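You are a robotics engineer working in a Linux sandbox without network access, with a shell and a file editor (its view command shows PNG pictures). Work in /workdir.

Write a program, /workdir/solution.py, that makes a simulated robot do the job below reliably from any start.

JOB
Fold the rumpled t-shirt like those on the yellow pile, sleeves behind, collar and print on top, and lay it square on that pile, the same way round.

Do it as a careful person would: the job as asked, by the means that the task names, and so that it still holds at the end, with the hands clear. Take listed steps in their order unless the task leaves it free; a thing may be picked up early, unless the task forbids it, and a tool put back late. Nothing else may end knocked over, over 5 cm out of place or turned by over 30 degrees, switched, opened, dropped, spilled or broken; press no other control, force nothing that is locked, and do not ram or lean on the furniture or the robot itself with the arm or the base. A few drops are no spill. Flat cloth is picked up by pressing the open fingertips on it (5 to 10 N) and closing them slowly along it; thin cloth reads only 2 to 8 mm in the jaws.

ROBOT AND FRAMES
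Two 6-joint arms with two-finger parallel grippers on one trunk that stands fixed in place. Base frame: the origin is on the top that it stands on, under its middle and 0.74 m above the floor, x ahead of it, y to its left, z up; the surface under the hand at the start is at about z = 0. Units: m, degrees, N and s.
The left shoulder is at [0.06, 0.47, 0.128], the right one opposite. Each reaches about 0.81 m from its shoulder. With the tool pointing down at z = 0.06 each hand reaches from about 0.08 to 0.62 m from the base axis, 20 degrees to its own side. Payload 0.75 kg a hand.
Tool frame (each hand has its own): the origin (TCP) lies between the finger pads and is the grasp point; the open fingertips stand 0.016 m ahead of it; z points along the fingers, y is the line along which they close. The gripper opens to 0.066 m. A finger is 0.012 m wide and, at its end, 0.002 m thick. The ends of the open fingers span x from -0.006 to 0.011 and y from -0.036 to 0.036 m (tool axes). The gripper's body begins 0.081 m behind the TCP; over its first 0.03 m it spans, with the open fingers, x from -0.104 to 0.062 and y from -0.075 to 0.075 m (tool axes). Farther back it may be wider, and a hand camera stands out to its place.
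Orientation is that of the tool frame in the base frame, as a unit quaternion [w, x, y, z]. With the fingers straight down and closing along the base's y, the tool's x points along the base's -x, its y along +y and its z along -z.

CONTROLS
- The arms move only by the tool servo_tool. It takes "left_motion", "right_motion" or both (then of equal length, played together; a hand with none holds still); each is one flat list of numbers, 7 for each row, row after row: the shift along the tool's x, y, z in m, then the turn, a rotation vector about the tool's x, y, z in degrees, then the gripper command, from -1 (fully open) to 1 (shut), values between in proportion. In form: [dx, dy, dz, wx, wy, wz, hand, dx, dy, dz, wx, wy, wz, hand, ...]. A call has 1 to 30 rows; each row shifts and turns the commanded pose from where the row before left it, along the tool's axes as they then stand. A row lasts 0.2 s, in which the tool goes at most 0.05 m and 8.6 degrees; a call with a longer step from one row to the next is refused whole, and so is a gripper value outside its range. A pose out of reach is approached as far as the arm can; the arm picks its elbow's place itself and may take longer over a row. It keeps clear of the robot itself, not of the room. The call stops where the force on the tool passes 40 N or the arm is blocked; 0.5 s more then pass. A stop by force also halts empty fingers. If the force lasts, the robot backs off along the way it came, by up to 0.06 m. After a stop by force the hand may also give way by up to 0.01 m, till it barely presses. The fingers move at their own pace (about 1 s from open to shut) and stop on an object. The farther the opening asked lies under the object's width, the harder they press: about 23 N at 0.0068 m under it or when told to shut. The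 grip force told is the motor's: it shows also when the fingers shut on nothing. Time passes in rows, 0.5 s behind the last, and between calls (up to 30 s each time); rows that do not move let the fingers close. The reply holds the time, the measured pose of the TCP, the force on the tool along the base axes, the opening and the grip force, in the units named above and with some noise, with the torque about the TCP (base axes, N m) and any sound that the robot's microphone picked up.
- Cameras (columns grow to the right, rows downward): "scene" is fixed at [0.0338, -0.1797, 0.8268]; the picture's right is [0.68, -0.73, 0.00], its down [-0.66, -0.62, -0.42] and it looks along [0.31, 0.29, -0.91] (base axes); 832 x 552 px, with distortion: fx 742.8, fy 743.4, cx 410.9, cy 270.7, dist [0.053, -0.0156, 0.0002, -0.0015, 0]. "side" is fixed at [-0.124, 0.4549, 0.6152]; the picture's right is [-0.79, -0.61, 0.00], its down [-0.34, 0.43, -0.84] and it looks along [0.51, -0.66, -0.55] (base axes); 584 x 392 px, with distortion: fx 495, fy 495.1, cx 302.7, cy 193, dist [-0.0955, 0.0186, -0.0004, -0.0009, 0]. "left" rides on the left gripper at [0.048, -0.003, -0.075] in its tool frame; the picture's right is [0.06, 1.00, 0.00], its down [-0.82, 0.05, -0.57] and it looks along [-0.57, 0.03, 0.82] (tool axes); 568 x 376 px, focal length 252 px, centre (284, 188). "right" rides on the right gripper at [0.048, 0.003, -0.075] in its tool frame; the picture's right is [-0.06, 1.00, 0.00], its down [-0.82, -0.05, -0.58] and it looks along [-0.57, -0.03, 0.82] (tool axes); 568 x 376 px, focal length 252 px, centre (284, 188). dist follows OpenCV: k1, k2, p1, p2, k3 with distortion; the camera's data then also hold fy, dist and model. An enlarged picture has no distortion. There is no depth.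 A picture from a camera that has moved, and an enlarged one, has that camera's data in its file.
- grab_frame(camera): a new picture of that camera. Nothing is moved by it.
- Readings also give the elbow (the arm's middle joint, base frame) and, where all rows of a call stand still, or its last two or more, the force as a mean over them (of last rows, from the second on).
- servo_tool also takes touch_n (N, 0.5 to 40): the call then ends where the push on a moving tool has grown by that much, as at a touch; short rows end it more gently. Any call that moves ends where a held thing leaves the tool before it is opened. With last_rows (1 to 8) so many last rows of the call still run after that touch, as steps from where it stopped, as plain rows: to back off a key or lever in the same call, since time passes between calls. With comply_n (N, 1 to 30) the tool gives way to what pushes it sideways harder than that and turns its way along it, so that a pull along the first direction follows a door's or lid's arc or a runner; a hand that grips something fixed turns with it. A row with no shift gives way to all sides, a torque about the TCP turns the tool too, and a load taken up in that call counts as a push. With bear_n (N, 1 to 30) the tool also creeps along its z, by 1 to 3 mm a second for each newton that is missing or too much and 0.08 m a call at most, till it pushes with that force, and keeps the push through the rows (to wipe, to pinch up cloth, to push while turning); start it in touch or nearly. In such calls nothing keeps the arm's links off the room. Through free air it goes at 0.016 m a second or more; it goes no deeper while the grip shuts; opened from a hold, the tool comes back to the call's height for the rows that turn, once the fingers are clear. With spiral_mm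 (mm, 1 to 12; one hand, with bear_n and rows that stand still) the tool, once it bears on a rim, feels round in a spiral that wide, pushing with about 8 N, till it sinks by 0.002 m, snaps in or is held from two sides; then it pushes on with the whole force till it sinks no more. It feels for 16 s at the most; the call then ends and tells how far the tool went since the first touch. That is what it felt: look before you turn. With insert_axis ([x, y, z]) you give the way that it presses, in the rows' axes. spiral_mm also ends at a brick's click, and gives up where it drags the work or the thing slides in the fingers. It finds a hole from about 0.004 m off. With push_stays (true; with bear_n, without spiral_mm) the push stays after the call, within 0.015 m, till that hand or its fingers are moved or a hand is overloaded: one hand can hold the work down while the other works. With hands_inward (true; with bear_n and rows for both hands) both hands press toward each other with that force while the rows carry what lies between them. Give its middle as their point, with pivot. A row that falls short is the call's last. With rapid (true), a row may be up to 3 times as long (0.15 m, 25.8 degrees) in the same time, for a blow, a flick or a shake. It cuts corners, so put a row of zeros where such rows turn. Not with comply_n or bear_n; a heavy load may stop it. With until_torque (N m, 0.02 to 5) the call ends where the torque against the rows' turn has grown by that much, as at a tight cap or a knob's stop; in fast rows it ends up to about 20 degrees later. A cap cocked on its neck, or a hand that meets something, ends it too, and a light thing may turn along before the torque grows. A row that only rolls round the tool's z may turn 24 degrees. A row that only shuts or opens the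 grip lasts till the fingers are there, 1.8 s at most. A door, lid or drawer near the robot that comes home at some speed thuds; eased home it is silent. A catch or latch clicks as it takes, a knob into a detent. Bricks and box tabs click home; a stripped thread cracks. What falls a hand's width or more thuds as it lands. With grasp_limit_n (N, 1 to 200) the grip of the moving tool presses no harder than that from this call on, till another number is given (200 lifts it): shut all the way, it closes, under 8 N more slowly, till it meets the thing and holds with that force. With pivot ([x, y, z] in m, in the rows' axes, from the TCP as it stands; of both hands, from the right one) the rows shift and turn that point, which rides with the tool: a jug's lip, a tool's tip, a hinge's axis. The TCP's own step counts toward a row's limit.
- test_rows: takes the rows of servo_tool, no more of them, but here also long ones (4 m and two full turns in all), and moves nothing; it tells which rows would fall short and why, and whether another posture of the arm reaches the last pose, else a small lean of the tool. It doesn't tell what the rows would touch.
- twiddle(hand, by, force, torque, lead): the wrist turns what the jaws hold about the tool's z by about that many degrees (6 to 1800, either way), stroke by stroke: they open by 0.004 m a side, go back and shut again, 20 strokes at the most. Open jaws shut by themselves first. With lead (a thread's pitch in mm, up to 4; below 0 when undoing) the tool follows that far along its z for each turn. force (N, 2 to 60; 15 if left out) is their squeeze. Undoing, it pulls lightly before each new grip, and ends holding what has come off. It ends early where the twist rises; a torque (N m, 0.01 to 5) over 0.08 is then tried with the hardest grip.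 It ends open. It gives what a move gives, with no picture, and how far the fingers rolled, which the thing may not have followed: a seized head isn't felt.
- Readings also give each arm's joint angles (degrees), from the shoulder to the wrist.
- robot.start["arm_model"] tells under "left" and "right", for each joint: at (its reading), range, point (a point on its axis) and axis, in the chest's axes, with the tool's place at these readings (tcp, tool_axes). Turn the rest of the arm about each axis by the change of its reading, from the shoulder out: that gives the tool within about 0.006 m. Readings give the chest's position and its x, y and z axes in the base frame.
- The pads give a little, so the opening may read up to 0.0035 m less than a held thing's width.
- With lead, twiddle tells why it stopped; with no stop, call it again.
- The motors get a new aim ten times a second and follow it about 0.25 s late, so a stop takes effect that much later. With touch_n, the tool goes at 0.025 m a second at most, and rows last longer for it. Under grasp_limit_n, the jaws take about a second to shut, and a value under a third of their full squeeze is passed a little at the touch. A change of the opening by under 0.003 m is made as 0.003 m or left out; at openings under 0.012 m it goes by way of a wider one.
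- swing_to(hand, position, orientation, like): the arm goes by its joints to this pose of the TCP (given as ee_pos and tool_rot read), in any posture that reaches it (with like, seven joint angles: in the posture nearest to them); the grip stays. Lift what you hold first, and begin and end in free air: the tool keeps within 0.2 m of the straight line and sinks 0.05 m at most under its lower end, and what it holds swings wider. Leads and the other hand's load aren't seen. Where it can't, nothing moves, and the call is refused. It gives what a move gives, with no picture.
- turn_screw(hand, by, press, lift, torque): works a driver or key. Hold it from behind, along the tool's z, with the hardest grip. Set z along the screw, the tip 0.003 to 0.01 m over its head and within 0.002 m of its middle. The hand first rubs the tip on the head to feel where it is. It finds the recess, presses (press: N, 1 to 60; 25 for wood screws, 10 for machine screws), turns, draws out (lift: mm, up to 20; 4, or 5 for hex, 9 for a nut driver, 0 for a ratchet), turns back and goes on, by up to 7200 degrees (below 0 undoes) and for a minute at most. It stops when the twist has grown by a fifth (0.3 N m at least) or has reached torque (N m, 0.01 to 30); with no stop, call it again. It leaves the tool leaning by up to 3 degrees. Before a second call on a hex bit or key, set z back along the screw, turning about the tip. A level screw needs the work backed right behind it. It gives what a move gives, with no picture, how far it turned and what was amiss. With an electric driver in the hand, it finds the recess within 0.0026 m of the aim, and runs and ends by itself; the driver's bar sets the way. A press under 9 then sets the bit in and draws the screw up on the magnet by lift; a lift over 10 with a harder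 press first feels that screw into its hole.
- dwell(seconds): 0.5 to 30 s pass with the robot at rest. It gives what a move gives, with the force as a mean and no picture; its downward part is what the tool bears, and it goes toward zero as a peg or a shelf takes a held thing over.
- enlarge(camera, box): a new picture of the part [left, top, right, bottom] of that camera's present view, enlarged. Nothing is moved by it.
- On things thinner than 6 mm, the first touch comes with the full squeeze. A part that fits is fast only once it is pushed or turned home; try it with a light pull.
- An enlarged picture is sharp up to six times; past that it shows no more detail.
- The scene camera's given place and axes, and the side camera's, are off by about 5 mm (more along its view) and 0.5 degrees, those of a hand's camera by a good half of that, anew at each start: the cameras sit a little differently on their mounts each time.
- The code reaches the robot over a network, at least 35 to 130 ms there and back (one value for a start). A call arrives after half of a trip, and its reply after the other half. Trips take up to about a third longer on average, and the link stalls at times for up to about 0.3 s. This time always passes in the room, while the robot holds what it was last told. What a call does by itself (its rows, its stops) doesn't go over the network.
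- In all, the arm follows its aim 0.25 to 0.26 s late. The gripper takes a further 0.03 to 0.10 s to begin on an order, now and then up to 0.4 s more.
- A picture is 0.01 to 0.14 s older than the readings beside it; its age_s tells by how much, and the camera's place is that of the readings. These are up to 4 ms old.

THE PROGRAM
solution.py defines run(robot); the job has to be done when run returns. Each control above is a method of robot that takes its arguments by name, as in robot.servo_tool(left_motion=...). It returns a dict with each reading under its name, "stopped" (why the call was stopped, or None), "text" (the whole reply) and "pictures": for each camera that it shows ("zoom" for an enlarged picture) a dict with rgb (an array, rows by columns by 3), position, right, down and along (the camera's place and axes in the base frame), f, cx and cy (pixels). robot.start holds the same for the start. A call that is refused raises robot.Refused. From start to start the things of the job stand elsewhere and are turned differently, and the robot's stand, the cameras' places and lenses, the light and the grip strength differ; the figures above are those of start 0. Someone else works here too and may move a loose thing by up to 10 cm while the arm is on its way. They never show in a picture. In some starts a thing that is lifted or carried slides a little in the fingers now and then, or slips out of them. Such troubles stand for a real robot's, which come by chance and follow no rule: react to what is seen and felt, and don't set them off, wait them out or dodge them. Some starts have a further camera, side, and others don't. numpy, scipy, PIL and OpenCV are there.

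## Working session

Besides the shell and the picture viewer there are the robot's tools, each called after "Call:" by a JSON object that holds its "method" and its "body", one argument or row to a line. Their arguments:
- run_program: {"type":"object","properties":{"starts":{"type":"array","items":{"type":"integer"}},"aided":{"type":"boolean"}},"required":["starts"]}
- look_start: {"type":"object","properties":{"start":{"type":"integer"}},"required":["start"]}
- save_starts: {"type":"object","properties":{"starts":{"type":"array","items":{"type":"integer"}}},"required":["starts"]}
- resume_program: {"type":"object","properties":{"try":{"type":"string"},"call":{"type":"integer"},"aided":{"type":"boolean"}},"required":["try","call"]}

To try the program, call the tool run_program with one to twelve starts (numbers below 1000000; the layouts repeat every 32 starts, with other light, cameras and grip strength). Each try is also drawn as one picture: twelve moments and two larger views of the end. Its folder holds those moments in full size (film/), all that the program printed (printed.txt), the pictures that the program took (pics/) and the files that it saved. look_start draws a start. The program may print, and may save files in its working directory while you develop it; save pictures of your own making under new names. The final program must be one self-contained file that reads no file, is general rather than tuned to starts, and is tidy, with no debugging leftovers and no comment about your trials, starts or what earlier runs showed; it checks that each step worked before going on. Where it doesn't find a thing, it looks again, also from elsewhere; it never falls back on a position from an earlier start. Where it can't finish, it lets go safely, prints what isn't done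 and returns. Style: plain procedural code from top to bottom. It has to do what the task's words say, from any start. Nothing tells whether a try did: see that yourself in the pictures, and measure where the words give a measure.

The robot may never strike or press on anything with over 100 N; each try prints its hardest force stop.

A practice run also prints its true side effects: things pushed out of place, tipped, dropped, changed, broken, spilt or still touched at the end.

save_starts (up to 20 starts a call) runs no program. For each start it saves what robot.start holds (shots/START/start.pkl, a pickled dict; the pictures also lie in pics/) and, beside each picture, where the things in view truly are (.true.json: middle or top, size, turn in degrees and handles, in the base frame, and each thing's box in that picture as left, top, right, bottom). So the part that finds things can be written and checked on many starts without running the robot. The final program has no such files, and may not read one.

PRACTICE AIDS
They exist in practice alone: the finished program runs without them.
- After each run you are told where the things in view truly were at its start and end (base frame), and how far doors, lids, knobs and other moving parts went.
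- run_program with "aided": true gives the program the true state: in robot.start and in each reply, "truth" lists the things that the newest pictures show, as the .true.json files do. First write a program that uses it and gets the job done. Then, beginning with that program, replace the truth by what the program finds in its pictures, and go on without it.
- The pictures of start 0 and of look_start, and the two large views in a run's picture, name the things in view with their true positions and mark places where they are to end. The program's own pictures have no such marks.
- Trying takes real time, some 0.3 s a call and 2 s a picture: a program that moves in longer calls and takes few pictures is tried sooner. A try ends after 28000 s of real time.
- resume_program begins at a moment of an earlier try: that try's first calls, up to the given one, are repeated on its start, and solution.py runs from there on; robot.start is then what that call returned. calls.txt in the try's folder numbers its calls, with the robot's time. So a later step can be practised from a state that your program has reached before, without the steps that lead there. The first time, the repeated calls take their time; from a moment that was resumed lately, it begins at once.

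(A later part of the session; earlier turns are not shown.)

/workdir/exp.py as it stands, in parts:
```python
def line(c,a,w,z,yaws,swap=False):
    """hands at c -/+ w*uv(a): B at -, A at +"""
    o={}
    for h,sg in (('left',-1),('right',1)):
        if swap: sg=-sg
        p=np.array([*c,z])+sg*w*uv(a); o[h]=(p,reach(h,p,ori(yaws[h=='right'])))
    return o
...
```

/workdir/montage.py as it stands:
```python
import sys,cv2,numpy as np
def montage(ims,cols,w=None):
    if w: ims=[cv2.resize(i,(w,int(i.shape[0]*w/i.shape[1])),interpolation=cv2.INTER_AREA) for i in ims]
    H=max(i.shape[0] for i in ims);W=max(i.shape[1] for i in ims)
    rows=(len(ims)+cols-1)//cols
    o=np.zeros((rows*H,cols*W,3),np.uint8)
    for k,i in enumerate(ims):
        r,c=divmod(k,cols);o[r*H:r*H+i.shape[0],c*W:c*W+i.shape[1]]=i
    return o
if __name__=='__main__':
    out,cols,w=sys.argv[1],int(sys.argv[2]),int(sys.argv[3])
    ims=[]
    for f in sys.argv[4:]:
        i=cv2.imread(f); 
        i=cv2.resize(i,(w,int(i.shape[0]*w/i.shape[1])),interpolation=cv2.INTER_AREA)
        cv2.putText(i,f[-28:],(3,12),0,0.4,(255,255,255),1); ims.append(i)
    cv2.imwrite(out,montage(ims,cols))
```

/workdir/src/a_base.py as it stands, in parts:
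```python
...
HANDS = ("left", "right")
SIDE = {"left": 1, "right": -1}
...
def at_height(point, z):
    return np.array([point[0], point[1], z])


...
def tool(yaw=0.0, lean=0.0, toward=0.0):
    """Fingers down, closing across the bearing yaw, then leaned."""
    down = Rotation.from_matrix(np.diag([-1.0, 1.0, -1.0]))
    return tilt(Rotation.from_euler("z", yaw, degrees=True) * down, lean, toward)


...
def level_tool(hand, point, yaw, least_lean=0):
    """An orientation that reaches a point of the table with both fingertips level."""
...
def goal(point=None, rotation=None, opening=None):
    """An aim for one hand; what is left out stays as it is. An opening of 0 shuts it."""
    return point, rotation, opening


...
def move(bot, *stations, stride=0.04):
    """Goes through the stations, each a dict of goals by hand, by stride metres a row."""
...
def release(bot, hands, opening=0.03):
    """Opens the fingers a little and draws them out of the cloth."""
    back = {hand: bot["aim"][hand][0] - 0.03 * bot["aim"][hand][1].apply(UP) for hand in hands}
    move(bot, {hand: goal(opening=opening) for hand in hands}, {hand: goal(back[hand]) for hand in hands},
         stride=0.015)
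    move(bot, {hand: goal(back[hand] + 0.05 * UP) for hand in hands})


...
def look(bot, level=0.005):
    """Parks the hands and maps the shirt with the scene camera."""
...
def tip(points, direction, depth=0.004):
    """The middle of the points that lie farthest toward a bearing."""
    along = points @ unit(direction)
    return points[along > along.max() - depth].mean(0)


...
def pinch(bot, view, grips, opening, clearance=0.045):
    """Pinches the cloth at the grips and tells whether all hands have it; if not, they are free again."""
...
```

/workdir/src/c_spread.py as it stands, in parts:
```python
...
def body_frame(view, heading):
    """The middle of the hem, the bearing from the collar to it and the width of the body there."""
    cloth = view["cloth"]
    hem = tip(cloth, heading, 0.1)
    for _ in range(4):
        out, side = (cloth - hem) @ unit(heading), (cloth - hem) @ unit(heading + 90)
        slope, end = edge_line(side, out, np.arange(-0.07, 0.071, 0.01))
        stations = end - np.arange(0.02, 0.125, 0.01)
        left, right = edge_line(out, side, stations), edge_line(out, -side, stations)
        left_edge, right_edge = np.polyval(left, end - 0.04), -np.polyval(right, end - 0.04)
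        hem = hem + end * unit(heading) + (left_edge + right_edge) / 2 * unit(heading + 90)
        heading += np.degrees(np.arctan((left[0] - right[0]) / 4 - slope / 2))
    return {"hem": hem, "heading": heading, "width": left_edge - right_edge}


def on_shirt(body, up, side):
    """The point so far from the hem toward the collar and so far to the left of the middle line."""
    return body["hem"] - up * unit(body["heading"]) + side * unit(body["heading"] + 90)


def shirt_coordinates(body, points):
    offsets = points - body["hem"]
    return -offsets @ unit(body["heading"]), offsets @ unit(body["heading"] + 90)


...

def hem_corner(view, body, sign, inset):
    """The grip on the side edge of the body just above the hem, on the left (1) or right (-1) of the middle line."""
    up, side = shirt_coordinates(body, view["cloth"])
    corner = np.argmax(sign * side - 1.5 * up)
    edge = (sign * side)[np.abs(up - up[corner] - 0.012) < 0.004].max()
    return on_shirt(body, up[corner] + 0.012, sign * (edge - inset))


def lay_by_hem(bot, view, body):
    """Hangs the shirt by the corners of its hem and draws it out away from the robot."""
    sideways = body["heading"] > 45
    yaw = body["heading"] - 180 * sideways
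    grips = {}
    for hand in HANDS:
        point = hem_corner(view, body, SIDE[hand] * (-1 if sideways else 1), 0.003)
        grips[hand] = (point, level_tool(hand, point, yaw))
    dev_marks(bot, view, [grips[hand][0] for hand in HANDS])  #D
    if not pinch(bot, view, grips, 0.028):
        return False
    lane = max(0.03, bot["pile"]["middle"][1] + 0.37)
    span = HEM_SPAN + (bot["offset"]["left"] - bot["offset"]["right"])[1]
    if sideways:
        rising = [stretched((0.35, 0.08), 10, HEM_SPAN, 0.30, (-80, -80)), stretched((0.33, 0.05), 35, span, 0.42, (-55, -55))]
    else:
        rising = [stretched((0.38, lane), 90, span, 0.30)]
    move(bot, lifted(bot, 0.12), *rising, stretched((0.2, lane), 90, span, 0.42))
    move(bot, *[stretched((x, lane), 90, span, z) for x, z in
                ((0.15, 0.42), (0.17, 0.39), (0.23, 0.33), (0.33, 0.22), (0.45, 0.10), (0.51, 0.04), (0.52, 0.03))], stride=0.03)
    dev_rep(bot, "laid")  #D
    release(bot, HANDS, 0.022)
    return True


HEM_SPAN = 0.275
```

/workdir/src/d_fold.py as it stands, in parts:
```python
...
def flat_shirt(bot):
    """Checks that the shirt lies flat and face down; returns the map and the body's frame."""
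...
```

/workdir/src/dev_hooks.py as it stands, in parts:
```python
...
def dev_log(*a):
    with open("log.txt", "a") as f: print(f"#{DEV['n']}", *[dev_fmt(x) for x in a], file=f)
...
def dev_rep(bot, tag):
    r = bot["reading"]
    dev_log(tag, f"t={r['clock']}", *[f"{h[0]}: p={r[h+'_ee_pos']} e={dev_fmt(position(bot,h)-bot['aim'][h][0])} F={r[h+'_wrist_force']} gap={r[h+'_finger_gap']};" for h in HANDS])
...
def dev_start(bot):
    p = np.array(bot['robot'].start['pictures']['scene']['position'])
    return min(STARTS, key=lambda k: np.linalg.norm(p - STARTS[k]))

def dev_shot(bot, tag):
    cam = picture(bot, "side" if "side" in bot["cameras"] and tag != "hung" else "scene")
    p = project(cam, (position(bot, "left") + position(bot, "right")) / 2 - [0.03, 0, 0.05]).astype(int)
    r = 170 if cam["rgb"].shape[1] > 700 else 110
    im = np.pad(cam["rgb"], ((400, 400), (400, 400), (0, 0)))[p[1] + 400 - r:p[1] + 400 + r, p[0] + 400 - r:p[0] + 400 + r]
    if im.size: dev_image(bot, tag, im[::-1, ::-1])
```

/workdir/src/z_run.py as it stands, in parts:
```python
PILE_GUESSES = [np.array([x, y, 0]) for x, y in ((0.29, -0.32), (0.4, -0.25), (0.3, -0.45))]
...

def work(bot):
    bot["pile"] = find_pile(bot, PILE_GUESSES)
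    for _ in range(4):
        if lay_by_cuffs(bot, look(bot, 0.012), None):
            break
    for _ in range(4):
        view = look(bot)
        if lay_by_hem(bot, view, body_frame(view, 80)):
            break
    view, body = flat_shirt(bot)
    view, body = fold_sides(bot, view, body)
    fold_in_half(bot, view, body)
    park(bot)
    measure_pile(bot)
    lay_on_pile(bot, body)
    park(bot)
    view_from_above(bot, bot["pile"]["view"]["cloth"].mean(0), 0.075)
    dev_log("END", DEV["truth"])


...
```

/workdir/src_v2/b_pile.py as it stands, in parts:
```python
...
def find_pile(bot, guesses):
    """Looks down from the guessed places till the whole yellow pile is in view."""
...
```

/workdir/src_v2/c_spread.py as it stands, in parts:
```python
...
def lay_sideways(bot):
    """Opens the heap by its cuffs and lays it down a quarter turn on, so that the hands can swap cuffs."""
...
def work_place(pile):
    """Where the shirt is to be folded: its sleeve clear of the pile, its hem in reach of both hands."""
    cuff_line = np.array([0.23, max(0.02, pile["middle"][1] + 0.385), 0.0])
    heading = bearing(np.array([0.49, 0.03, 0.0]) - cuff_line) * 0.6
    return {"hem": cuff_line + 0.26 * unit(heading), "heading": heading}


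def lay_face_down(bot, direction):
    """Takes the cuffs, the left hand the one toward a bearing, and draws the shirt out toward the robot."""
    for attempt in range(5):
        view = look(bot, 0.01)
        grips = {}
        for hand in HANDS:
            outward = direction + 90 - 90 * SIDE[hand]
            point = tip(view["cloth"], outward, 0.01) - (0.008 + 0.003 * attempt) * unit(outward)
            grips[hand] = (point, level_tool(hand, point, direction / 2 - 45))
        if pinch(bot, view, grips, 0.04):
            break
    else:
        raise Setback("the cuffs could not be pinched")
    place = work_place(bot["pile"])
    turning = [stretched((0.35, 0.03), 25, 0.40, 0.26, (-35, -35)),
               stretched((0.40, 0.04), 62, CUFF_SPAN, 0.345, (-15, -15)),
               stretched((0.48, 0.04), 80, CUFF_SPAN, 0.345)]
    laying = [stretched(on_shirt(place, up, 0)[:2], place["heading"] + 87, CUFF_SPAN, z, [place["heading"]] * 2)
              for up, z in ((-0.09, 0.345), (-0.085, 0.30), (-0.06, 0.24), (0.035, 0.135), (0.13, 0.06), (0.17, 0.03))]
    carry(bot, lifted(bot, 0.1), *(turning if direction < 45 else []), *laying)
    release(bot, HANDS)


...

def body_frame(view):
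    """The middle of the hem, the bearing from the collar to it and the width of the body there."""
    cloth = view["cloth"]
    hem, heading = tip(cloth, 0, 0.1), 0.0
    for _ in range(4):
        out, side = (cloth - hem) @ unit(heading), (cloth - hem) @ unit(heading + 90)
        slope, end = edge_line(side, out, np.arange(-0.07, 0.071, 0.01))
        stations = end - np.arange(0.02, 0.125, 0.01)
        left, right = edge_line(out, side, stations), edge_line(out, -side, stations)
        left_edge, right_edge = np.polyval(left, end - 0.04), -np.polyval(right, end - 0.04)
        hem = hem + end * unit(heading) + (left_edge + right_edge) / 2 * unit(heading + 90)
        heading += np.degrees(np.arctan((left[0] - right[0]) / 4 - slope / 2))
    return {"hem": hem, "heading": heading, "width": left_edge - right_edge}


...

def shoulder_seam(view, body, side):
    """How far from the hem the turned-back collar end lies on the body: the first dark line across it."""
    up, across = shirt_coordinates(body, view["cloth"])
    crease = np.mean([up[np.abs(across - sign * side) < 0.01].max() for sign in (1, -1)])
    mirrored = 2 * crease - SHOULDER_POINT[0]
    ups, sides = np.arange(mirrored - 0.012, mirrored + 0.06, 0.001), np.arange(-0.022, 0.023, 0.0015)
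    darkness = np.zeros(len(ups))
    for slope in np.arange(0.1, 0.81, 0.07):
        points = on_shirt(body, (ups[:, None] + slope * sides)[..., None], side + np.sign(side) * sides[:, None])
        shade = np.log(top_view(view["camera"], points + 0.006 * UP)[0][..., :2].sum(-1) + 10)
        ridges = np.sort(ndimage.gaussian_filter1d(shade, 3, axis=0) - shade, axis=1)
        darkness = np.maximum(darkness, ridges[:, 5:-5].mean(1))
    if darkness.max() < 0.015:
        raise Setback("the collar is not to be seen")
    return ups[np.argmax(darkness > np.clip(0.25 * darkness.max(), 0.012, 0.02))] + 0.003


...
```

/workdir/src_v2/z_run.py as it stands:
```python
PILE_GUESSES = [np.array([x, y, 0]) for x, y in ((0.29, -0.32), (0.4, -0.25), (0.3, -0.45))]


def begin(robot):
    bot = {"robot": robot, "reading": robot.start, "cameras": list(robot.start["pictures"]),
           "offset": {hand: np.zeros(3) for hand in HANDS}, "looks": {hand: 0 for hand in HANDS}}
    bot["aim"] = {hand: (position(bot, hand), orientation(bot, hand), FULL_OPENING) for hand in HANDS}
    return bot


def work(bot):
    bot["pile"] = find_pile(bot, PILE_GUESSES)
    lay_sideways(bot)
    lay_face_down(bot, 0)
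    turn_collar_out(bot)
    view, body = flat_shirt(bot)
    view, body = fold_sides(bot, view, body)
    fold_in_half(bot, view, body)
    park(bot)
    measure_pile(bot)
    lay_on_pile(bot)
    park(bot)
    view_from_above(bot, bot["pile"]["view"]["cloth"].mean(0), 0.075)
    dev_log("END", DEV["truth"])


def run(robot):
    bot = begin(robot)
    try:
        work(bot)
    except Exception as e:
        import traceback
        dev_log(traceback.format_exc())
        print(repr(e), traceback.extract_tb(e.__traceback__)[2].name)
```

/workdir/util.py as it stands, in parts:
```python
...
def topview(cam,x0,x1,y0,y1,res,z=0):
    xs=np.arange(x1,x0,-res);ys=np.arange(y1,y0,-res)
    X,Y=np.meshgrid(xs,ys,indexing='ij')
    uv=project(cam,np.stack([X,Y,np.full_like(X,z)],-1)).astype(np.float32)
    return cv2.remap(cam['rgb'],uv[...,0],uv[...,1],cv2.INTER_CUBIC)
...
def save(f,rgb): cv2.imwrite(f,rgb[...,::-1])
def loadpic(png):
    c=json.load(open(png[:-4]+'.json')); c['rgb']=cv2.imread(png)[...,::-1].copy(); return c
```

View /workdir/v/a.png

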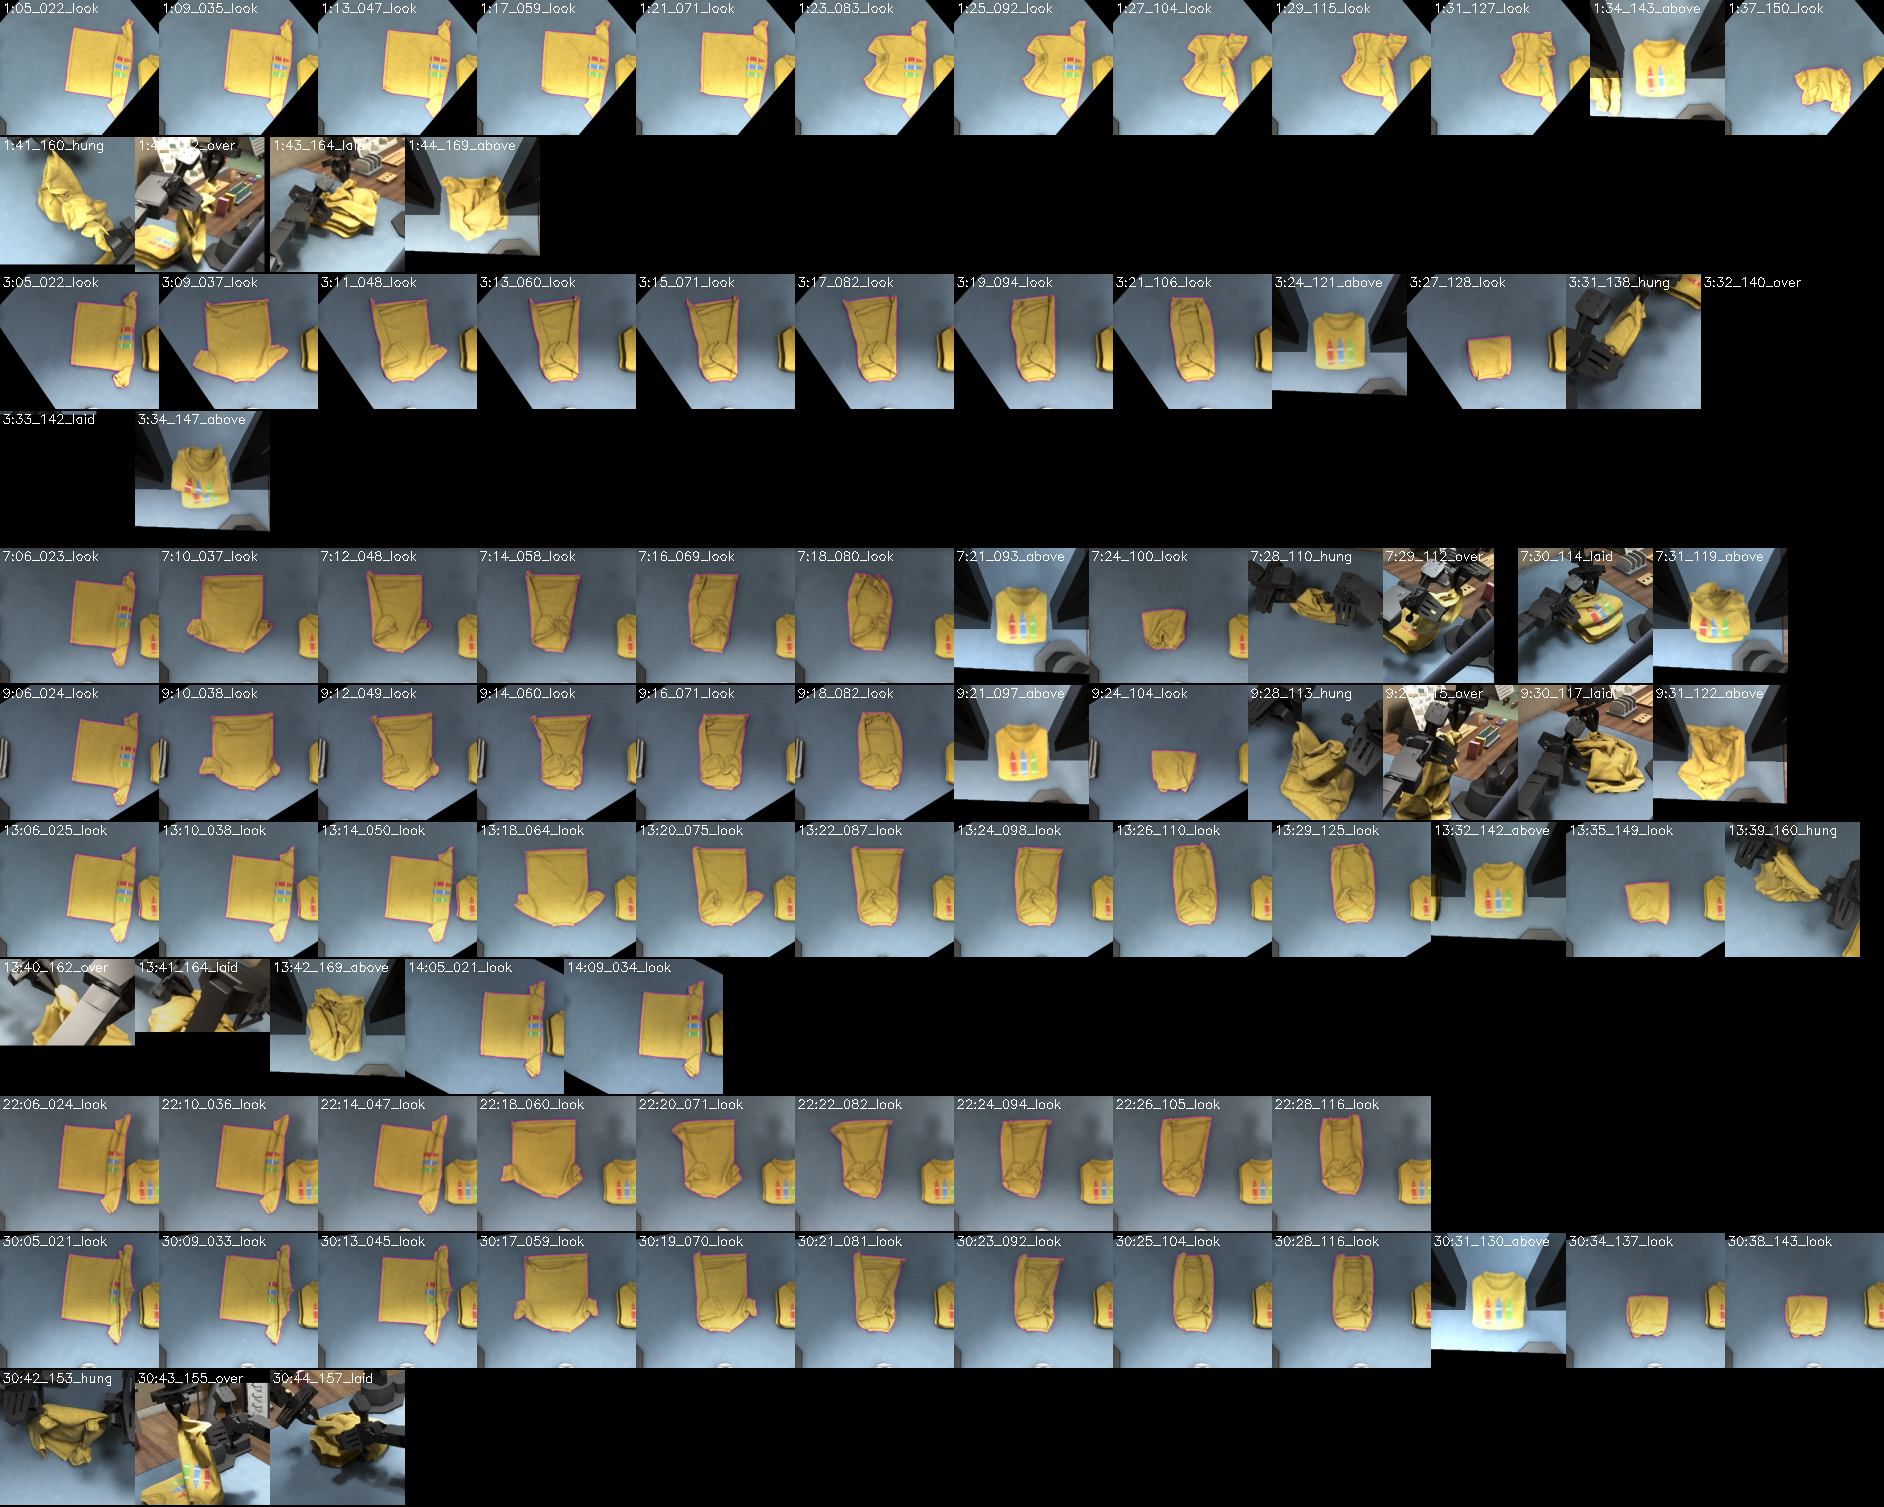

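```bash
cd /workdir && for s in 1 14 22 13; do echo == $s; grep pinch runs/033_start$s/log.txt | sed -n 2,4p | cut -c1-200; done; for s in 3 7 9 30; do echo "== $s"; awk '/pile fine/{f=1} f{print}' runs/033_start$s/log.txt | grep "packet\|pinch\|laid" | cut -c1-250; done; python3 - <<'E'
import cv2,glob,numpy as np
from util import *
rows=[]
for s in (3,7,30):
    d=f'/workdir/runs/033_start{s}'
    k=[int(f.split('/')[-1].split('_')[1]) for f in sorted(glob.glob(d+'/d*look.png'))]
    sc=sorted(glob.glob(d+'/pics/*scene.png'))
    sc=sc[1:len(k)+1]
    a=topview(loadpic(sc[{3:2,7:2,30:4}[s]]),.1,.6,-.2,.3,.00125,.005)
    b=topview(loadpic(sc[-2-(s==30)]),.1,.6,-.08,.17,.00125,.005);b2=topview(loadpic(sc[-1]),.1,.42,-.1,.2,.0008,.012)
    c=topview(loadpic(sorted(glob.glob(d+'/pics/*right.png'))[-1]),.12,.44,-.48,-.16,.0008,.075)
    f=cv2.resize(cv2.imread(glob.glob(d+'/d*'+('laid' if s==7 else 'hung')+'.png')[0])[...,::-1],(400,400),interpolation=cv2.INTER_CUBIC)
    rows.append(np.hstack([x[:400] for x in (a,b,b2,f,c)]))
save('v/a.png',np.vstack(rows))
E
```

```text
== 1
#31 pinch t=40.3 l: p=[0.5346, 0.0388, 0.0184] miss=[-0.001, -0.0034] Fz=10.2 gap=0.0; r: p=[0.2559, 0.1022, 0.0172] miss=[0.0054, 0.0021] Fz=7.2 gap=0.0022;
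#43 pinch t=56.1 l: p=[0.5287, 0.0491, 0.0191] miss=[-0.0007, -0.0056] Fz=13.9 gap=0.0; r: p=[0.2676, 0.1042, 0.0168] miss=[0.0075, 0.0039] Fz=12.5 gap=0.0022;
#55 pinch t=71.3 l: p=[0.5261, 0.0582, 0.0197] miss=[-0.0003, -0.0038] Fz=10.6 gap=0.0; r: p=[0.2621, 0.103, 0.017] miss=[0.0048, 0.0008] Fz=9.3 gap=0.0022;
== 14
#30 pinch t=42.1 l: p=[0.4969, 0.0502, 0.0109] miss=[-0.0001, -0.0017] Fz=11.5 gap=0.0; r: p=[0.2166, 0.0689, 0.0193] miss=[0.0036, 0.0009] Fz=8.1 gap=0.0;
#43 pinch t=59.6 l: p=[0.493, 0.0505, 0.0108] miss=[-0.0018, -0.0014] Fz=13.1 gap=0.0015; r: p=[0.2219, 0.0711, 0.0192] miss=[0.0073, 0.0012] Fz=11.1 gap=0.0015;
== 22
#32 pinch t=43.6 l: p=[0.5086, 0.0815, 0.02] miss=[-0.0002, -0.0024] Fz=12.9 gap=0.0019; r: p=[0.2276, 0.1157, 0.019] miss=[0.0026, -0.0023] Fz=9.9 gap=0.0;
#43 pinch t=59.4 l: p=[0.5131, 0.0832, 0.0202] miss=[0.0019, -0.0018] Fz=9.7 gap=0.0018; r: p=[0.2345, 0.123, 0.0191] miss=[0.0027, -0.0023] Fz=10.2 gap=0.0;
#54 pinch t=75.2 l: p=[0.5123, 0.0875, 0.0198] miss=[0.0007, -0.0014] Fz=14.1 gap=0.0021; r: p=[0.2381, 0.1282, 0.019] miss=[0.0047, -0.0014] Fz=7.1 gap=0.0019;
== 13
#34 pinch t=41.6 l: p=[0.5029, 0.0346, 0.0187] miss=[-0.0003, -0.0034] Fz=6.4 gap=0.0019; r: p=[0.2397, 0.0773, 0.0139] miss=[0.0032, 0.0032] Fz=10.6 gap=0.0;
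#46 pinch t=56.3 l: p=[0.497, 0.0485, 0.0189] miss=[-0.0012, -0.0025] Fz=9.6 gap=0.0024; r: p=[0.2344, 0.0778, 0.0141] miss=[0.0014, 0.0016] Fz=7.6 gap=0.0;
#58 pinch t=70.8 l: p=[0.4951, 0.0494, 0.0191] miss=[-0.0003, -0.0046] Fz=15.2 gap=0.0022; r: p=[0.2329, 0.0769, 0.0142] miss=[0.0023, 0.0008] Fz=9.4 gap=0.0018;
== 3
#128 packet [[0.3237 0.0709] [0.3258 -0.0806]] 0.1672 0.3598 -0.1068 0.0940
#136 pinch t=191.2 l: p=[0.1955, 0.0926, 0.0238] miss=[-0.0001, 0.0001] Fz=8.2 gap=0.003; r: p=[0.2071, -0.0348, 0.0197] miss=[0.0002, 0.0025] Fz=11.9 gap=0.0033;
#141 laid t=203.4 l: p=[0.352, -0.2537, 0.0935] e=[-0.0084, -0.0033, 0.0067] F=[-13.8, 26.5, 5.6] gap=0.003; r: p=[0.3598, -0.3852, 0.09] e=[-0.0014, 0.0007, 0.0032] F=[-12.0, -2.6, 0.2] gap=0.0033;
== 7
#100 packet [[0.3104 0.0625] [0.3101 -0.0695]] 0.1577 0.3439 -0.1072 0.0949
#108 pinch t=159.4 l: p=[0.2279, 0.1371, 0.0218] miss=[-0.0, -0.0008] Fz=7.7 gap=0.0036; r: p=[0.2324, 0.0038, 0.0245] miss=[0.0074, 0.0019] Fz=11.2 gap=0.0036;
#113 laid t=171.2 l: p=[0.287, -0.2338, 0.0892] e=[-0.0081, -0.0017, 0.0033] F=[-8.8, 21.3, 3.9] gap=0.0034; r: p=[0.2949, -0.3608, 0.0873] e=[-0.0025, -0.0017, 0.0014] F=[-9.9, -3.6, 2.3] gap=0.0034;
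== 9
#104 packet [[0.3280 0.0614] [0.3195 -0.0647]] 0.1571 0.3551 -0.1083 0.0981
#111 pinch t=173.0 l: p=[0.1962, 0.078, 0.0226] miss=[0.0023, -0.0003] Fz=7.7 gap=0.0048; r: p=[0.1988, -0.0413, 0.0234] miss=[0.0017, 0.0011] Fz=8.2 gap=0.0036;
#116 laid t=186.5 l: p=[0.3719, -0.259, 0.0937] e=[-0.0023, -0.0025, 0.0054] F=[0.4, -0.2, 5.1] gap=0.0045; r: p=[0.3614, -0.4102, 0.0905] e=[-0.0021, 0.0015, 0.0022] F=[-13.1, -0.6, -1.3] gap=0.0033;
== 30
#137 packet [[0.3337 0.0720] [0.3432 -0.0740]] 0.1821 0.3740 -0.0991 0.0917
#143 packet [[0.3307 0.0720] [0.3402 -0.0740]] 0.1821 0.3740 -0.0991 0.0917
#151 pinch t=224.9 l: p=[0.2083, 0.0956, 0.0239] miss=[0.0023, 0.0018] Fz=10.9 gap=0.0038; r: p=[0.2027, -0.0392, 0.0199] miss=[0.0027, 0.0032] Fz=10.3 gap=0.0066;
#156 laid t=236.9 l: p=[0.3358, -0.2526, 0.0864] e=[-0.007, -0.0018, 0.0003] F=[-8.1, 20.1, 4.5] gap=0.0036; r: p=[0.353, -0.3889, 0.0867] e=[-0.0027, 0.0007, 0.0006] F=[-14.5, -2.2, -0.4] gap=0.0064;
```

View /workdir/v/a.png

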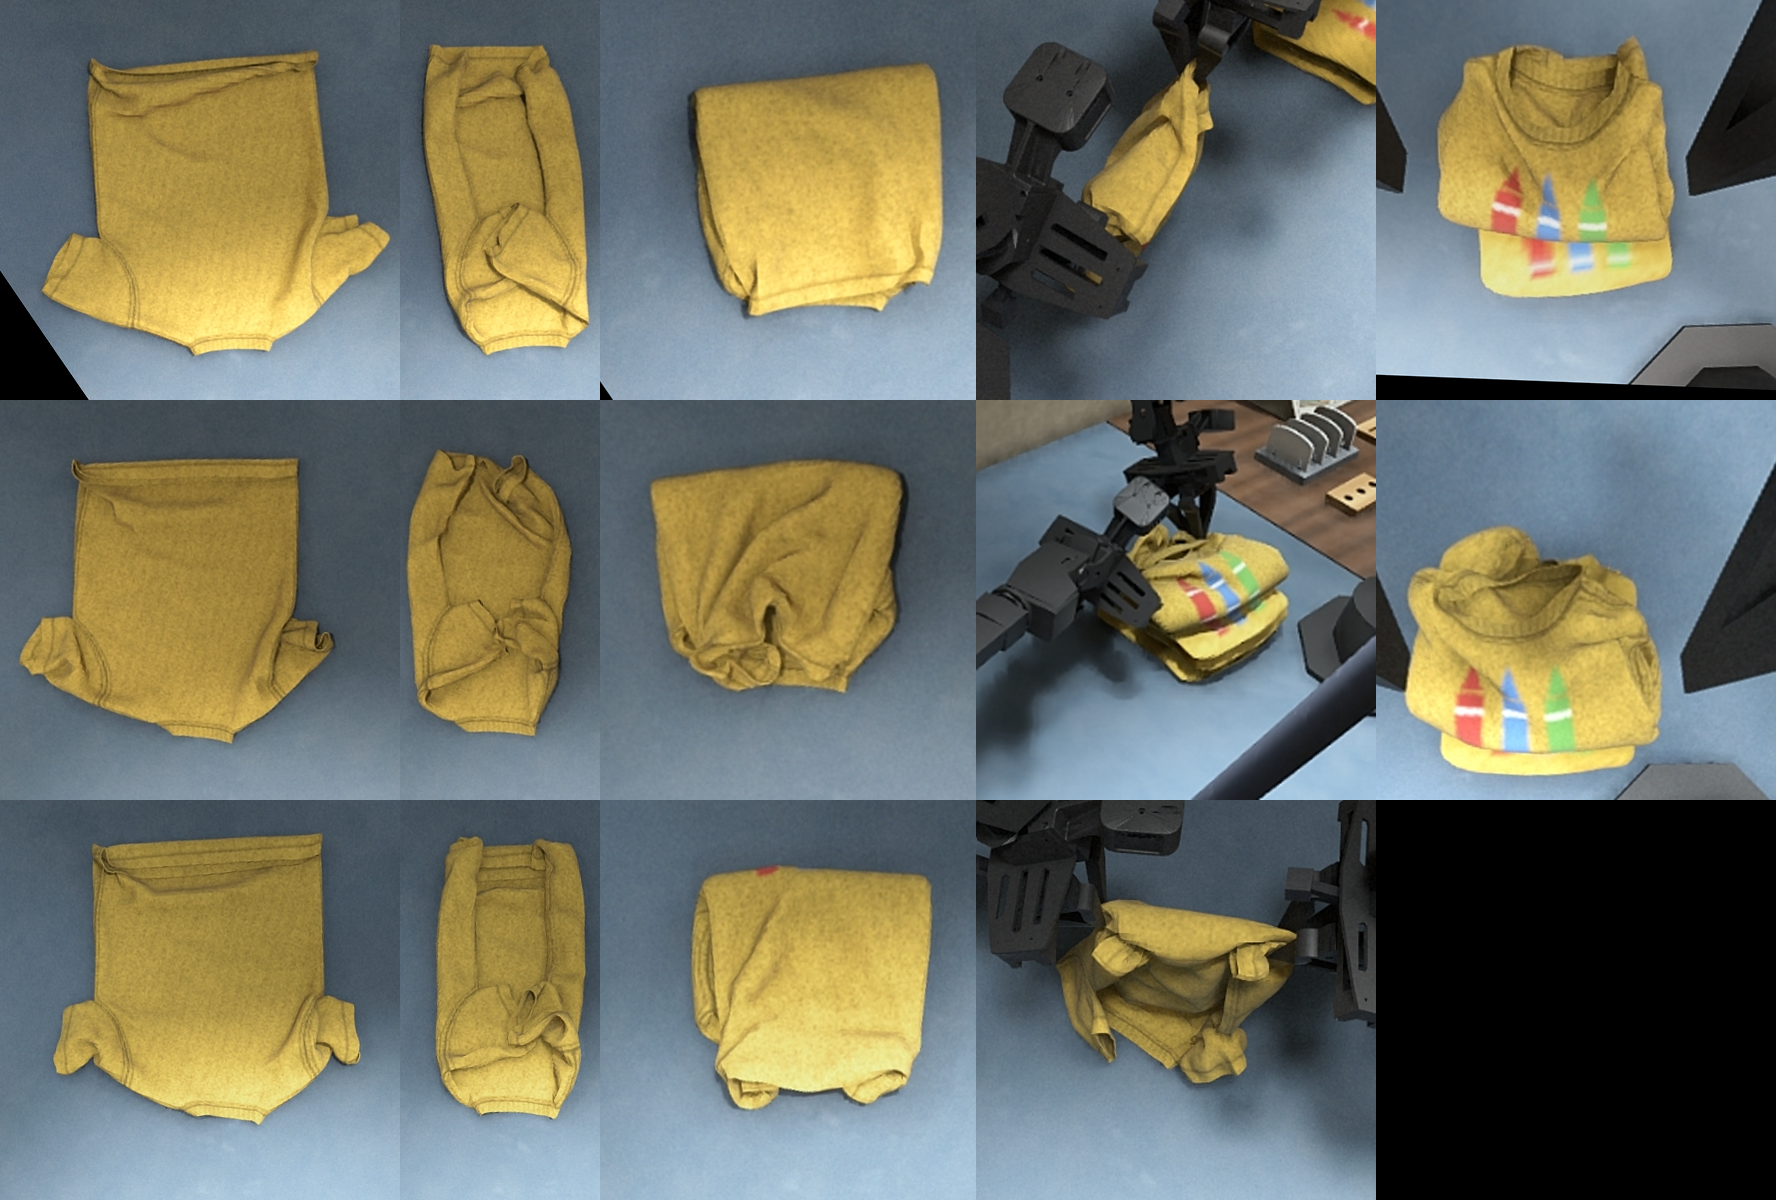

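```bash
cd /workdir && cp -r src src_v3 && python3 - <<'E'
s=open('src_v2/c_spread.py').read()
s=s[:s.index('def shoulder_seam')]
s=s.replace("def body_frame(view):","def body_frame(view, heading=0.0):").replace('''    hem, heading = tip(cloth, 0, 0.1), 0.0
''','''    hem = tip(cloth, heading, 0.1)
''')
s=s.replace("((-0.09, 0.345), (-0.085, 0.30), (-0.06, 0.24), (0.035, 0.135), (0.13, 0.06), (0.17, 0.03))]","((-0.09, 0.345), (-0.08, 0.30), (-0.02, 0.25), (0.07, 0.17), (0.17, 0.07), (0.23, 0.03))]")
s+='''def hem_corner(view, body, sign, inset):
    """The grip on the side edge of the body just above the hem, on the left (1) or right (-1) of the middle line."""
    up, side = shirt_coordinates(body, view["cloth"])
    corner = np.argmax(sign * side - 1.5 * up)
    edge = (sign * side)[np.abs(up - up[corner] - 0.012) < 0.004].max()
    return on_shirt(body, up[corner] + 0.012, sign * (edge - inset))


def hem_grips(view, body, inset, bite):
    """Grips across the hem near its two ends, the cameras facing each other."""
    up, side = shirt_coordinates(body, view["cloth"])
    grips = {}
    for hand in HANDS:
        across = SIDE[hand] * ((SIDE[hand] * side[up < 0.03]).max() - inset)
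        point = on_shirt(body, up[np.abs(side - across) < 0.006].min() + bite, across)
        grips[hand] = (point, level_tool(hand, point, body["heading"] + 85 * SIDE[hand], 18))
    return grips


def turn_collar_out(bot, radius, angle):
    """The collar end falls back over the body as the shirt is laid; raises the hem like a page till it drops open."""
    for attempt in range(4):
        view = look(bot)
        body = body_frame(view)
        grips = hem_grips(view, body, 0.016, 0.004 + 0.003 * attempt)
        dev_log("body", body)  #D
        if pinch(bot, view, grips, 0.032):
            break
    up, side = shirt_coordinates(body, view["cloth"])
    crease = up[np.abs(side) < 0.1].max()
    place = work_place(bot["pile"])

    def raised(frame, pivot, reach, degrees):
        station = {}
        for hand, (point, _) in grips.items():
            spot = on_shirt(frame, pivot - reach * np.cos(np.radians(degrees)), shirt_coordinates(body, point)[1])
            station[hand] = goal(at_height(spot + bot["offset"][hand], max(0.028, 0.01 + reach * np.sin(np.radians(degrees)))),
                                 tool(frame["heading"] + 85 * SIDE[hand], 18, frame["heading"] - 95 * SIDE[hand]))
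        return station

    move(bot, *[raised(body, crease, np.interp(degrees, (60, angle), (crease - 0.01, radius)), degrees) for degrees in np.linspace(15, angle, 6)])
    dev_shot(bot, "hung")  #D
    move(bot, *[raised(body, crease, np.interp(degrees, (0, 90), (crease + 0.02, radius)), degrees) for degrees in (90, 70, 50, 30, 15, 0)], stride=0.03)
    dev_rep(bot, "laid")  #D
    release(bot, HANDS, 0.022)


'''
open('src/c_spread.py','w').write(s)
open('src/e_lay.py','w').write(open('src_v2/e_lay.py').read())
open('src/z_run.py','w').write(open('src_v2/z_run.py').read())
open('src/exp4.txt','w').write('''
def work(bot):
    variant = {1: 0, 3: 0, 7: 1, 14: 1, 22: 2, 30: 2}[dev_start(bot)]
    bot["pile"] = find_pile(bot, PILE_GUESSES)
    lay_sideways(bot)
    lay_face_down(bot, 0)
    turn_collar_out(bot, *((0.255, 115), (0.29, 112), (0.32, 105))[variant])
    flat_shirt(bot)
''')
E
./mk.sh exp4.txt
```

```text
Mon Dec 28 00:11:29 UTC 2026
```

Call:
{"method": "run_program", "body": {
  "starts": [1,3,7,14,22,30],
  "aided": true
}}

```text
start 1: the program ran to its end; ended at 73 s after 47 calls; force stops 0; side effects: none; picture: runs/034_start1/film.png
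truly, at the start (base frame, m): yellow t-shirt middle [0.313, 0.096, 0.023], its own corners (two of the hem, then the upper outer ends) [[0.404, 0.09, 0.002], [0.353, 0.166, 0.015], [0.285, 0.197, 0.011], [0.318, -0.011, 0.001]], the middle of its top edge [0.22, 0.159, 0.015], 24% lying open; folded yellow t-shirt middle [0.303, -0.315, 0.051], turned -90.0 degrees; folded yellow t-shirt middle [0.303, -0.321, 0.03], turned -89.0 degrees; folded white t-shirt middle [0.323, 0.507, 0.071], turned -91.0 degrees; folded yellow t-shirt middle [0.308, -0.316, 0.01], turned -91.0 degrees; folded white t-shirt middle [0.324, 0.504, 0.05], turned -90.0 degrees; folded white t-shirt middle [0.322, 0.499, 0.03], turned -89.0 degrees; folded white t-shirt middle [0.328, 0.505, 0.01], turned -91.0 degrees
truly, at the end (base frame, m): yellow t-shirt middle [0.344, 0.044, 0.003], its own corners (two of the hem, then the upper outer ends) [[0.543, 0.191, 0.002], [0.54, -0.101, 0.01], [0.253, -0.174, 0.011], [0.256, 0.258, 0.011]], the middle of its top edge [0.176, 0.041, 0.002], 94% lying open; folded white t-shirt middle [0.323, 0.507, 0.071], turned -91.0 degrees; folded white t-shirt middle [0.324, 0.504, 0.05], turned -90.0 degrees; folded yellow t-shirt middle [0.303, -0.315, 0.051], turned -90.0 degrees; folded white t-shirt middle [0.322, 0.499, 0.03], turned -89.0 degrees; folded yellow t-shirt middle [0.303, -0.321, 0.03], turned -89.0 degrees; folded white t-shirt middle [0.328, 0.505, 0.01], turned -91.0 degrees; folded yellow t-shirt middle [0.308, -0.316, 0.01], turned -91.0 degrees; caddy cross wall middle [0.455, -0.713, 0.037], turned 0.0 degrees; marker plate middle [0.335, -0.74, 0.008], turned -90.0 degrees; caddy cross wall middle [0.455, -0.751, 0.037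], turned 0.0 degrees; pink memo block middle [0.245, -0.78, 0.039], turned -90.0 degrees; cross wall holder middle [0.455, -0.77, 0.008], turned -90.0 degrees

start 3: the program ran to its end; ended at 72 s after 47 calls; force stops 0; side effects: none; picture: runs/034_start3/film.png
truly, at the start (base frame, m): yellow t-shirt middle [0.351, 0.094, 0.023], its own corners (two of the hem, then the upper outer ends) [[0.442, 0.082, 0.002], [0.396, 0.161, 0.015], [0.329, 0.196, 0.011], [0.35, -0.014, 0.001]], the middle of its top edge [0.262, 0.162, 0.015], 24% lying open; folded yellow t-shirt middle [0.303, -0.315, 0.051], turned -90.0 degrees; folded yellow t-shirt middle [0.303, -0.321, 0.03], turned -89.0 degrees; folded yellow t-shirt middle [0.308, -0.316, 0.01], turned -91.0 degrees; folded white t-shirt middle [0.323, 0.507, 0.071], turned -91.0 degrees; folded white t-shirt middle [0.324, 0.504, 0.05], turned -90.0 degrees; folded white t-shirt middle [0.322, 0.499, 0.03], turned -89.0 degrees; folded white t-shirt middle [0.328, 0.505, 0.01], turned -91.0 degrees
truly, at the end (base frame, m): yellow t-shirt middle [0.336, 0.06, 0.003], its own corners (two of the hem, then the upper outer ends) [[0.542, 0.196, 0.002], [0.526, -0.094, 0.01], [0.229, -0.152, 0.009], [0.252, 0.282, 0.008]], the middle of its top edge [0.163, 0.067, 0.002], 96% lying open; folded white t-shirt middle [0.323, 0.507, 0.071], turned -91.0 degrees; folded white t-shirt middle [0.324, 0.504, 0.05], turned -90.0 degrees; folded yellow t-shirt middle [0.303, -0.315, 0.051], turned -90.0 degrees; folded white t-shirt middle [0.322, 0.499, 0.03], turned -89.0 degrees; folded yellow t-shirt middle [0.303, -0.321, 0.03], turned -89.0 degrees; folded white t-shirt middle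 [0.328, 0.505, 0.01], turned -91.0 degrees; folded yellow t-shirt middle [0.308, -0.316, 0.01], turned -91.0 degrees; caddy cross wall middle [0.455, -0.713, 0.037], turned 0.0 degrees; marker plate middle [0.335, -0.74, 0.008], turned -90.0 degrees; caddy cross wall middle [0.455, -0.751, 0.037], turned 0.0 degrees; cross wall holder middle [0.455, -0.77, 0.008], turned -90.0 degrees

start 7: the program ran to its end; ended at 76 s after 48 calls; force stops 0; side effects: none; picture: runs/034_start7/film.png
truly, at the start (base frame, m): yellow t-shirt middle [0.313, 0.035, 0.023], its own corners (two of the hem, then the upper outer ends) [[0.403, 0.046, 0.002], [0.339, 0.111, 0.015], [0.266, 0.128, 0.011], [0.338, -0.07, 0.001]], the middle of its top edge [0.21, 0.079, 0.015], 24% lying open; folded white t-shirt middle [0.273, 0.507, 0.071], turned -91.0 degrees; folded yellow t-shirt middle [0.253, -0.315, 0.051], turned -90.0 degrees; folded white t-shirt middle [0.274, 0.504, 0.05], turned -90.0 degrees; folded yellow t-shirt middle [0.253, -0.321, 0.03], turned -89.0 degrees; folded white t-shirt middle [0.272, 0.499, 0.03], turned -89.0 degrees; folded yellow t-shirt middle [0.258, -0.316, 0.01], turned -91.0 degrees; caddy cross wall middle [0.405, -0.713, 0.037], turned 0.0 degrees; folded white t-shirt middle [0.278, 0.505, 0.01], turned -91.0 degrees; caddy cross wall middle [0.405, -0.751, 0.037], turned 0.0 degrees; marker plate middle [0.285, -0.74, 0.008], turned -90.0 degrees; cross wall holder middle [0.405, -0.77, 0.008], turned -90.0 degrees; pink memo block middle [0.195, -0.78, 0.039], turned -90.0 degrees
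truly, at the end (base frame, m): yellow t-shirt middle [0.339, 0.062, 0.004], its own corners (two of the hem, then the upper outer ends) [[0.544, 0.191, 0.006], [0.521, -0.091, 0.011], [0.222, -0.144, 0.009], [0.269, 0.278, 0.005]], the middle of its top edge [0.168, 0.072, 0.002], 95% lying open; folded white t-shirt middle [0.273, 0.507, 0.071], turned -91.0 degrees; folded white t-shirt middle [0.274, 0.504, 0.05], turned -90.0 degrees; folded yellow t-shirt middle [0.253, -0.315, 0.051], turned -90.0 degrees; folded white t-shirt middle [0.272, 0.499, 0.03], turned -89.0 degrees; folded yellow t-shirt middle [0.253, -0.321, 0.03], turned -89.0 degrees; folded white t-shirt middle [0.278, 0.505, 0.01], turned -91.0 degrees; folded yellow t-shirt middle [0.258, -0.316, 0.01], turned -91.0 degrees; caddy cross wall middle [0.405, -0.713, 0.037], turned 0.0 degrees; caddy cross wall middle [0.405, -0.751, 0.037], turned 0.0 degrees; marker plate middle [0.285, -0.74, 0.008], turned -90.0 degrees; cross wall holder middle [0.405, -0.77, 0.008], turned -90.0 degrees; pink memo block middle [0.195, -0.78, 0.039], turned -90.0 degrees

start 14: the program ran to its end; ended at 80 s after 46 calls; force stops 0; side effects: none; picture: runs/034_start14/film.png
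truly, at the start (base frame, m): yellow t-shirt middle [0.321, 0.13, 0.023], its own corners (two of the hem, then the upper outer ends) [[0.412, 0.133, 0.002], [0.353, 0.204, 0.015], [0.282, 0.227, 0.011], [0.336, 0.024, 0.001]], the middle of its top edge [0.221, 0.183, 0.015], 24% lying open; folded white t-shirt middle [0.323, 0.507, 0.071], turned -91.0 degrees; folded white t-shirt middle [0.324, 0.504, 0.05], turned -90.0 degrees; folded white t-shirt middle [0.322, 0.499, 0.03], turned -89.0 degrees; folded white t-shirt middle [0.328, 0.505, 0.01], turned -91.0 degrees; folded yellow t-shirt middle [0.303, -0.315, 0.051], turned -90.0 degrees; folded yellow t-shirt middle [0.303, -0.321, 0.03], turned -89.0 degrees; folded yellow t-shirt middle [0.308, -0.316, 0.01], turned -91.0 degrees
truly, at the end (base frame, m): yellow t-shirt middle [0.347, 0.079, 0.004], its own corners (two of the hem, then the upper outer ends) [[0.55, 0.203, 0.011], [0.524, -0.071, 0.019], [0.227, -0.13, 0.006], [0.274, 0.294, 0.012]], the middle of its top edge [0.19, 0.084, 0.002], 93% lying open; folded white t-shirt middle [0.323, 0.507, 0.071], turned -91.0 degrees; folded white t-shirt middle [0.324, 0.504, 0.05], turned -90.0 degrees; folded yellow t-shirt middle [0.303, -0.315, 0.051], turned -90.0 degrees; folded white t-shirt middle [0.322, 0.499, 0.03], turned -89.0 degrees; folded yellow t-shirt middle [0.303, -0.321, 0.03], turned -89.0 degrees; folded white t-shirt middle [0.328, 0.505, 0.01], turned -91.0 degrees; folded yellow t-shirt middle [0.308, -0.316, 0.01], turned -91.0 degrees; caddy cross wall middle [0.455, -0.713, 0.037], turned 0.0 degrees; marker plate middle [0.335, -0.74, 0.008], turned -90.0 degrees; caddy cross wall middle [0.455, -0.751, 0.037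], turned 0.0 degrees; cross wall holder middle [0.455, -0.77, 0.008], turned -90.0 degrees

start 22: the program ran to its end; ended at 72 s after 43 calls; force stops 0; side effects: gift tee is still touched; picture: runs/034_start22/film.png
truly, at the start (base frame, m): yellow t-shirt middle [0.291, 0.158, 0.023], its own corners (two of the hem, then the upper outer ends) [[0.364, 0.212, 0.002], [0.276, 0.238, 0.015], [0.204, 0.217, 0.011], [0.364, 0.079, 0.001]], the middle of its top edge [0.179, 0.146, 0.015], 24% lying open; caddy cross wall middle [0.405, -0.663, 0.037], turned 0.0 degrees; caddy cross wall middle [0.405, -0.701, 0.037], turned 0.0 degrees; folded yellow t-shirt middle [0.253, -0.265, 0.051], turned -90.0 degrees; folded yellow t-shirt middle [0.253, -0.271, 0.03], turned -89.0 degrees; folded yellow t-shirt middle [0.258, -0.266, 0.01], turned -91.0 degrees; marker plate middle [0.285, -0.69, 0.008], turned -90.0 degrees; cross wall holder middle [0.405, -0.72, 0.008], turned -90.0 degrees; folded white t-shirt middle [0.273, 0.557, 0.071], turned -91.0 degrees; folded white t-shirt middle [0.274, 0.554, 0.05], turned -90.0 degrees; folded white t-shirt middle [0.272, 0.549, 0.03], turned -89.0 degrees; folded white t-shirt middle [0.278, 0.555, 0.01], turned -91.0 degrees
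truly, at the end (base frame, m): yellow t-shirt middle [0.167, 0.133, 0.107], its own corners (two of the hem, then the upper outer ends) [[0.182, 0.259, 0.303], [0.133, -0.001, 0.284], [0.166, -0.071, 0.009], [0.105, 0.307, 0.033]], the middle of its top edge [0.181, 0.123, 0.001], 25% lying open; folded yellow t-shirt middle [0.253, -0.265, 0.051], turned -90.0 degrees; folded white t-shirt middle [0.273, 0.557, 0.071], turned -91.0 degrees; folded yellow t-shirt middle [0.253, -0.271, 0.03], turned -89.0 degrees; folded white t-shirt middle [0.274, 0.554, 0.05], turned -90.0 degrees; folded yellow t-shirt middle [0.258, -0.266, 0.01], turned -91.0 degrees; folded white t-shirt middle [0.272, 0.549, 0.03], turned -89.0 degrees; folded white t-shirt middle [0.278, 0.555, 0.01], turned -91.0 degrees
Setback('a move ended early (out of reach)') turn_collar_out

start 30: the program ran to its end; ended at 75 s after 47 calls; force stops 0; side effects: none; picture: runs/034_start30/film.png
truly, at the start (base frame, m): yellow t-shirt middle [0.333, 0.052, 0.023], its own corners (two of the hem, then the upper outer ends) [[0.423, 0.056, 0.002], [0.365, 0.126, 0.015], [0.293, 0.149, 0.011], [0.349, -0.054, 0.001]], the middle of its top edge [0.233, 0.104, 0.015], 24% lying open; folded yellow t-shirt middle [0.303, -0.315, 0.051], turned -90.0 degrees; folded yellow t-shirt middle [0.303, -0.321, 0.03], turned -89.0 degrees; folded white t-shirt middle [0.323, 0.507, 0.071], turned -91.0 degrees; folded yellow t-shirt middle [0.308, -0.316, 0.01], turned -91.0 degrees; folded white t-shirt middle [0.324, 0.504, 0.05], turned -90.0 degrees; folded white t-shirt middle [0.322, 0.499, 0.03], turned -89.0 degrees; folded white t-shirt middle [0.328, 0.505, 0.01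], turned -91.0 degrees
truly, at the end (base frame, m): yellow t-shirt middle [0.385, 0.063, 0.005], its own corners (two of the hem, then the upper outer ends) [[0.521, 0.199, 0.027], [0.511, -0.058, 0.034], [0.269, -0.063, 0.001], [0.308, 0.266, 0.007]], the middle of its top edge [0.212, 0.06, 0.006], 83% lying open; folded white t-shirt middle [0.323, 0.507, 0.071], turned -91.0 degrees; folded white t-shirt middle [0.324, 0.504, 0.05], turned -90.0 degrees; folded yellow t-shirt middle [0.303, -0.315, 0.051], turned -90.0 degrees; folded white t-shirt middle [0.322, 0.499, 0.03], turned -89.0 degrees; folded yellow t-shirt middle [0.303, -0.321, 0.03], turned -89.0 degrees; folded white t-shirt middle [0.328, 0.505, 0.01], turned -91.0 degrees; folded yellow t-shirt middle [0.308, -0.316, 0.01], turned -91.0 degrees; caddy cross wall middle [0.455, -0.713, 0.037], turned 0.0 degrees; marker plate middle [0.335, -0.74, 0.008], turned -90.0 degrees; caddy cross wall middle [0.455, -0.751, 0.037], turned 0.0 degrees; pink memo block middle [0.245, -0.78, 0.039], turned -90.0 degrees; cross wall holder middle [0.455, -0.77, 0.008], turned -90.0 degrees
```

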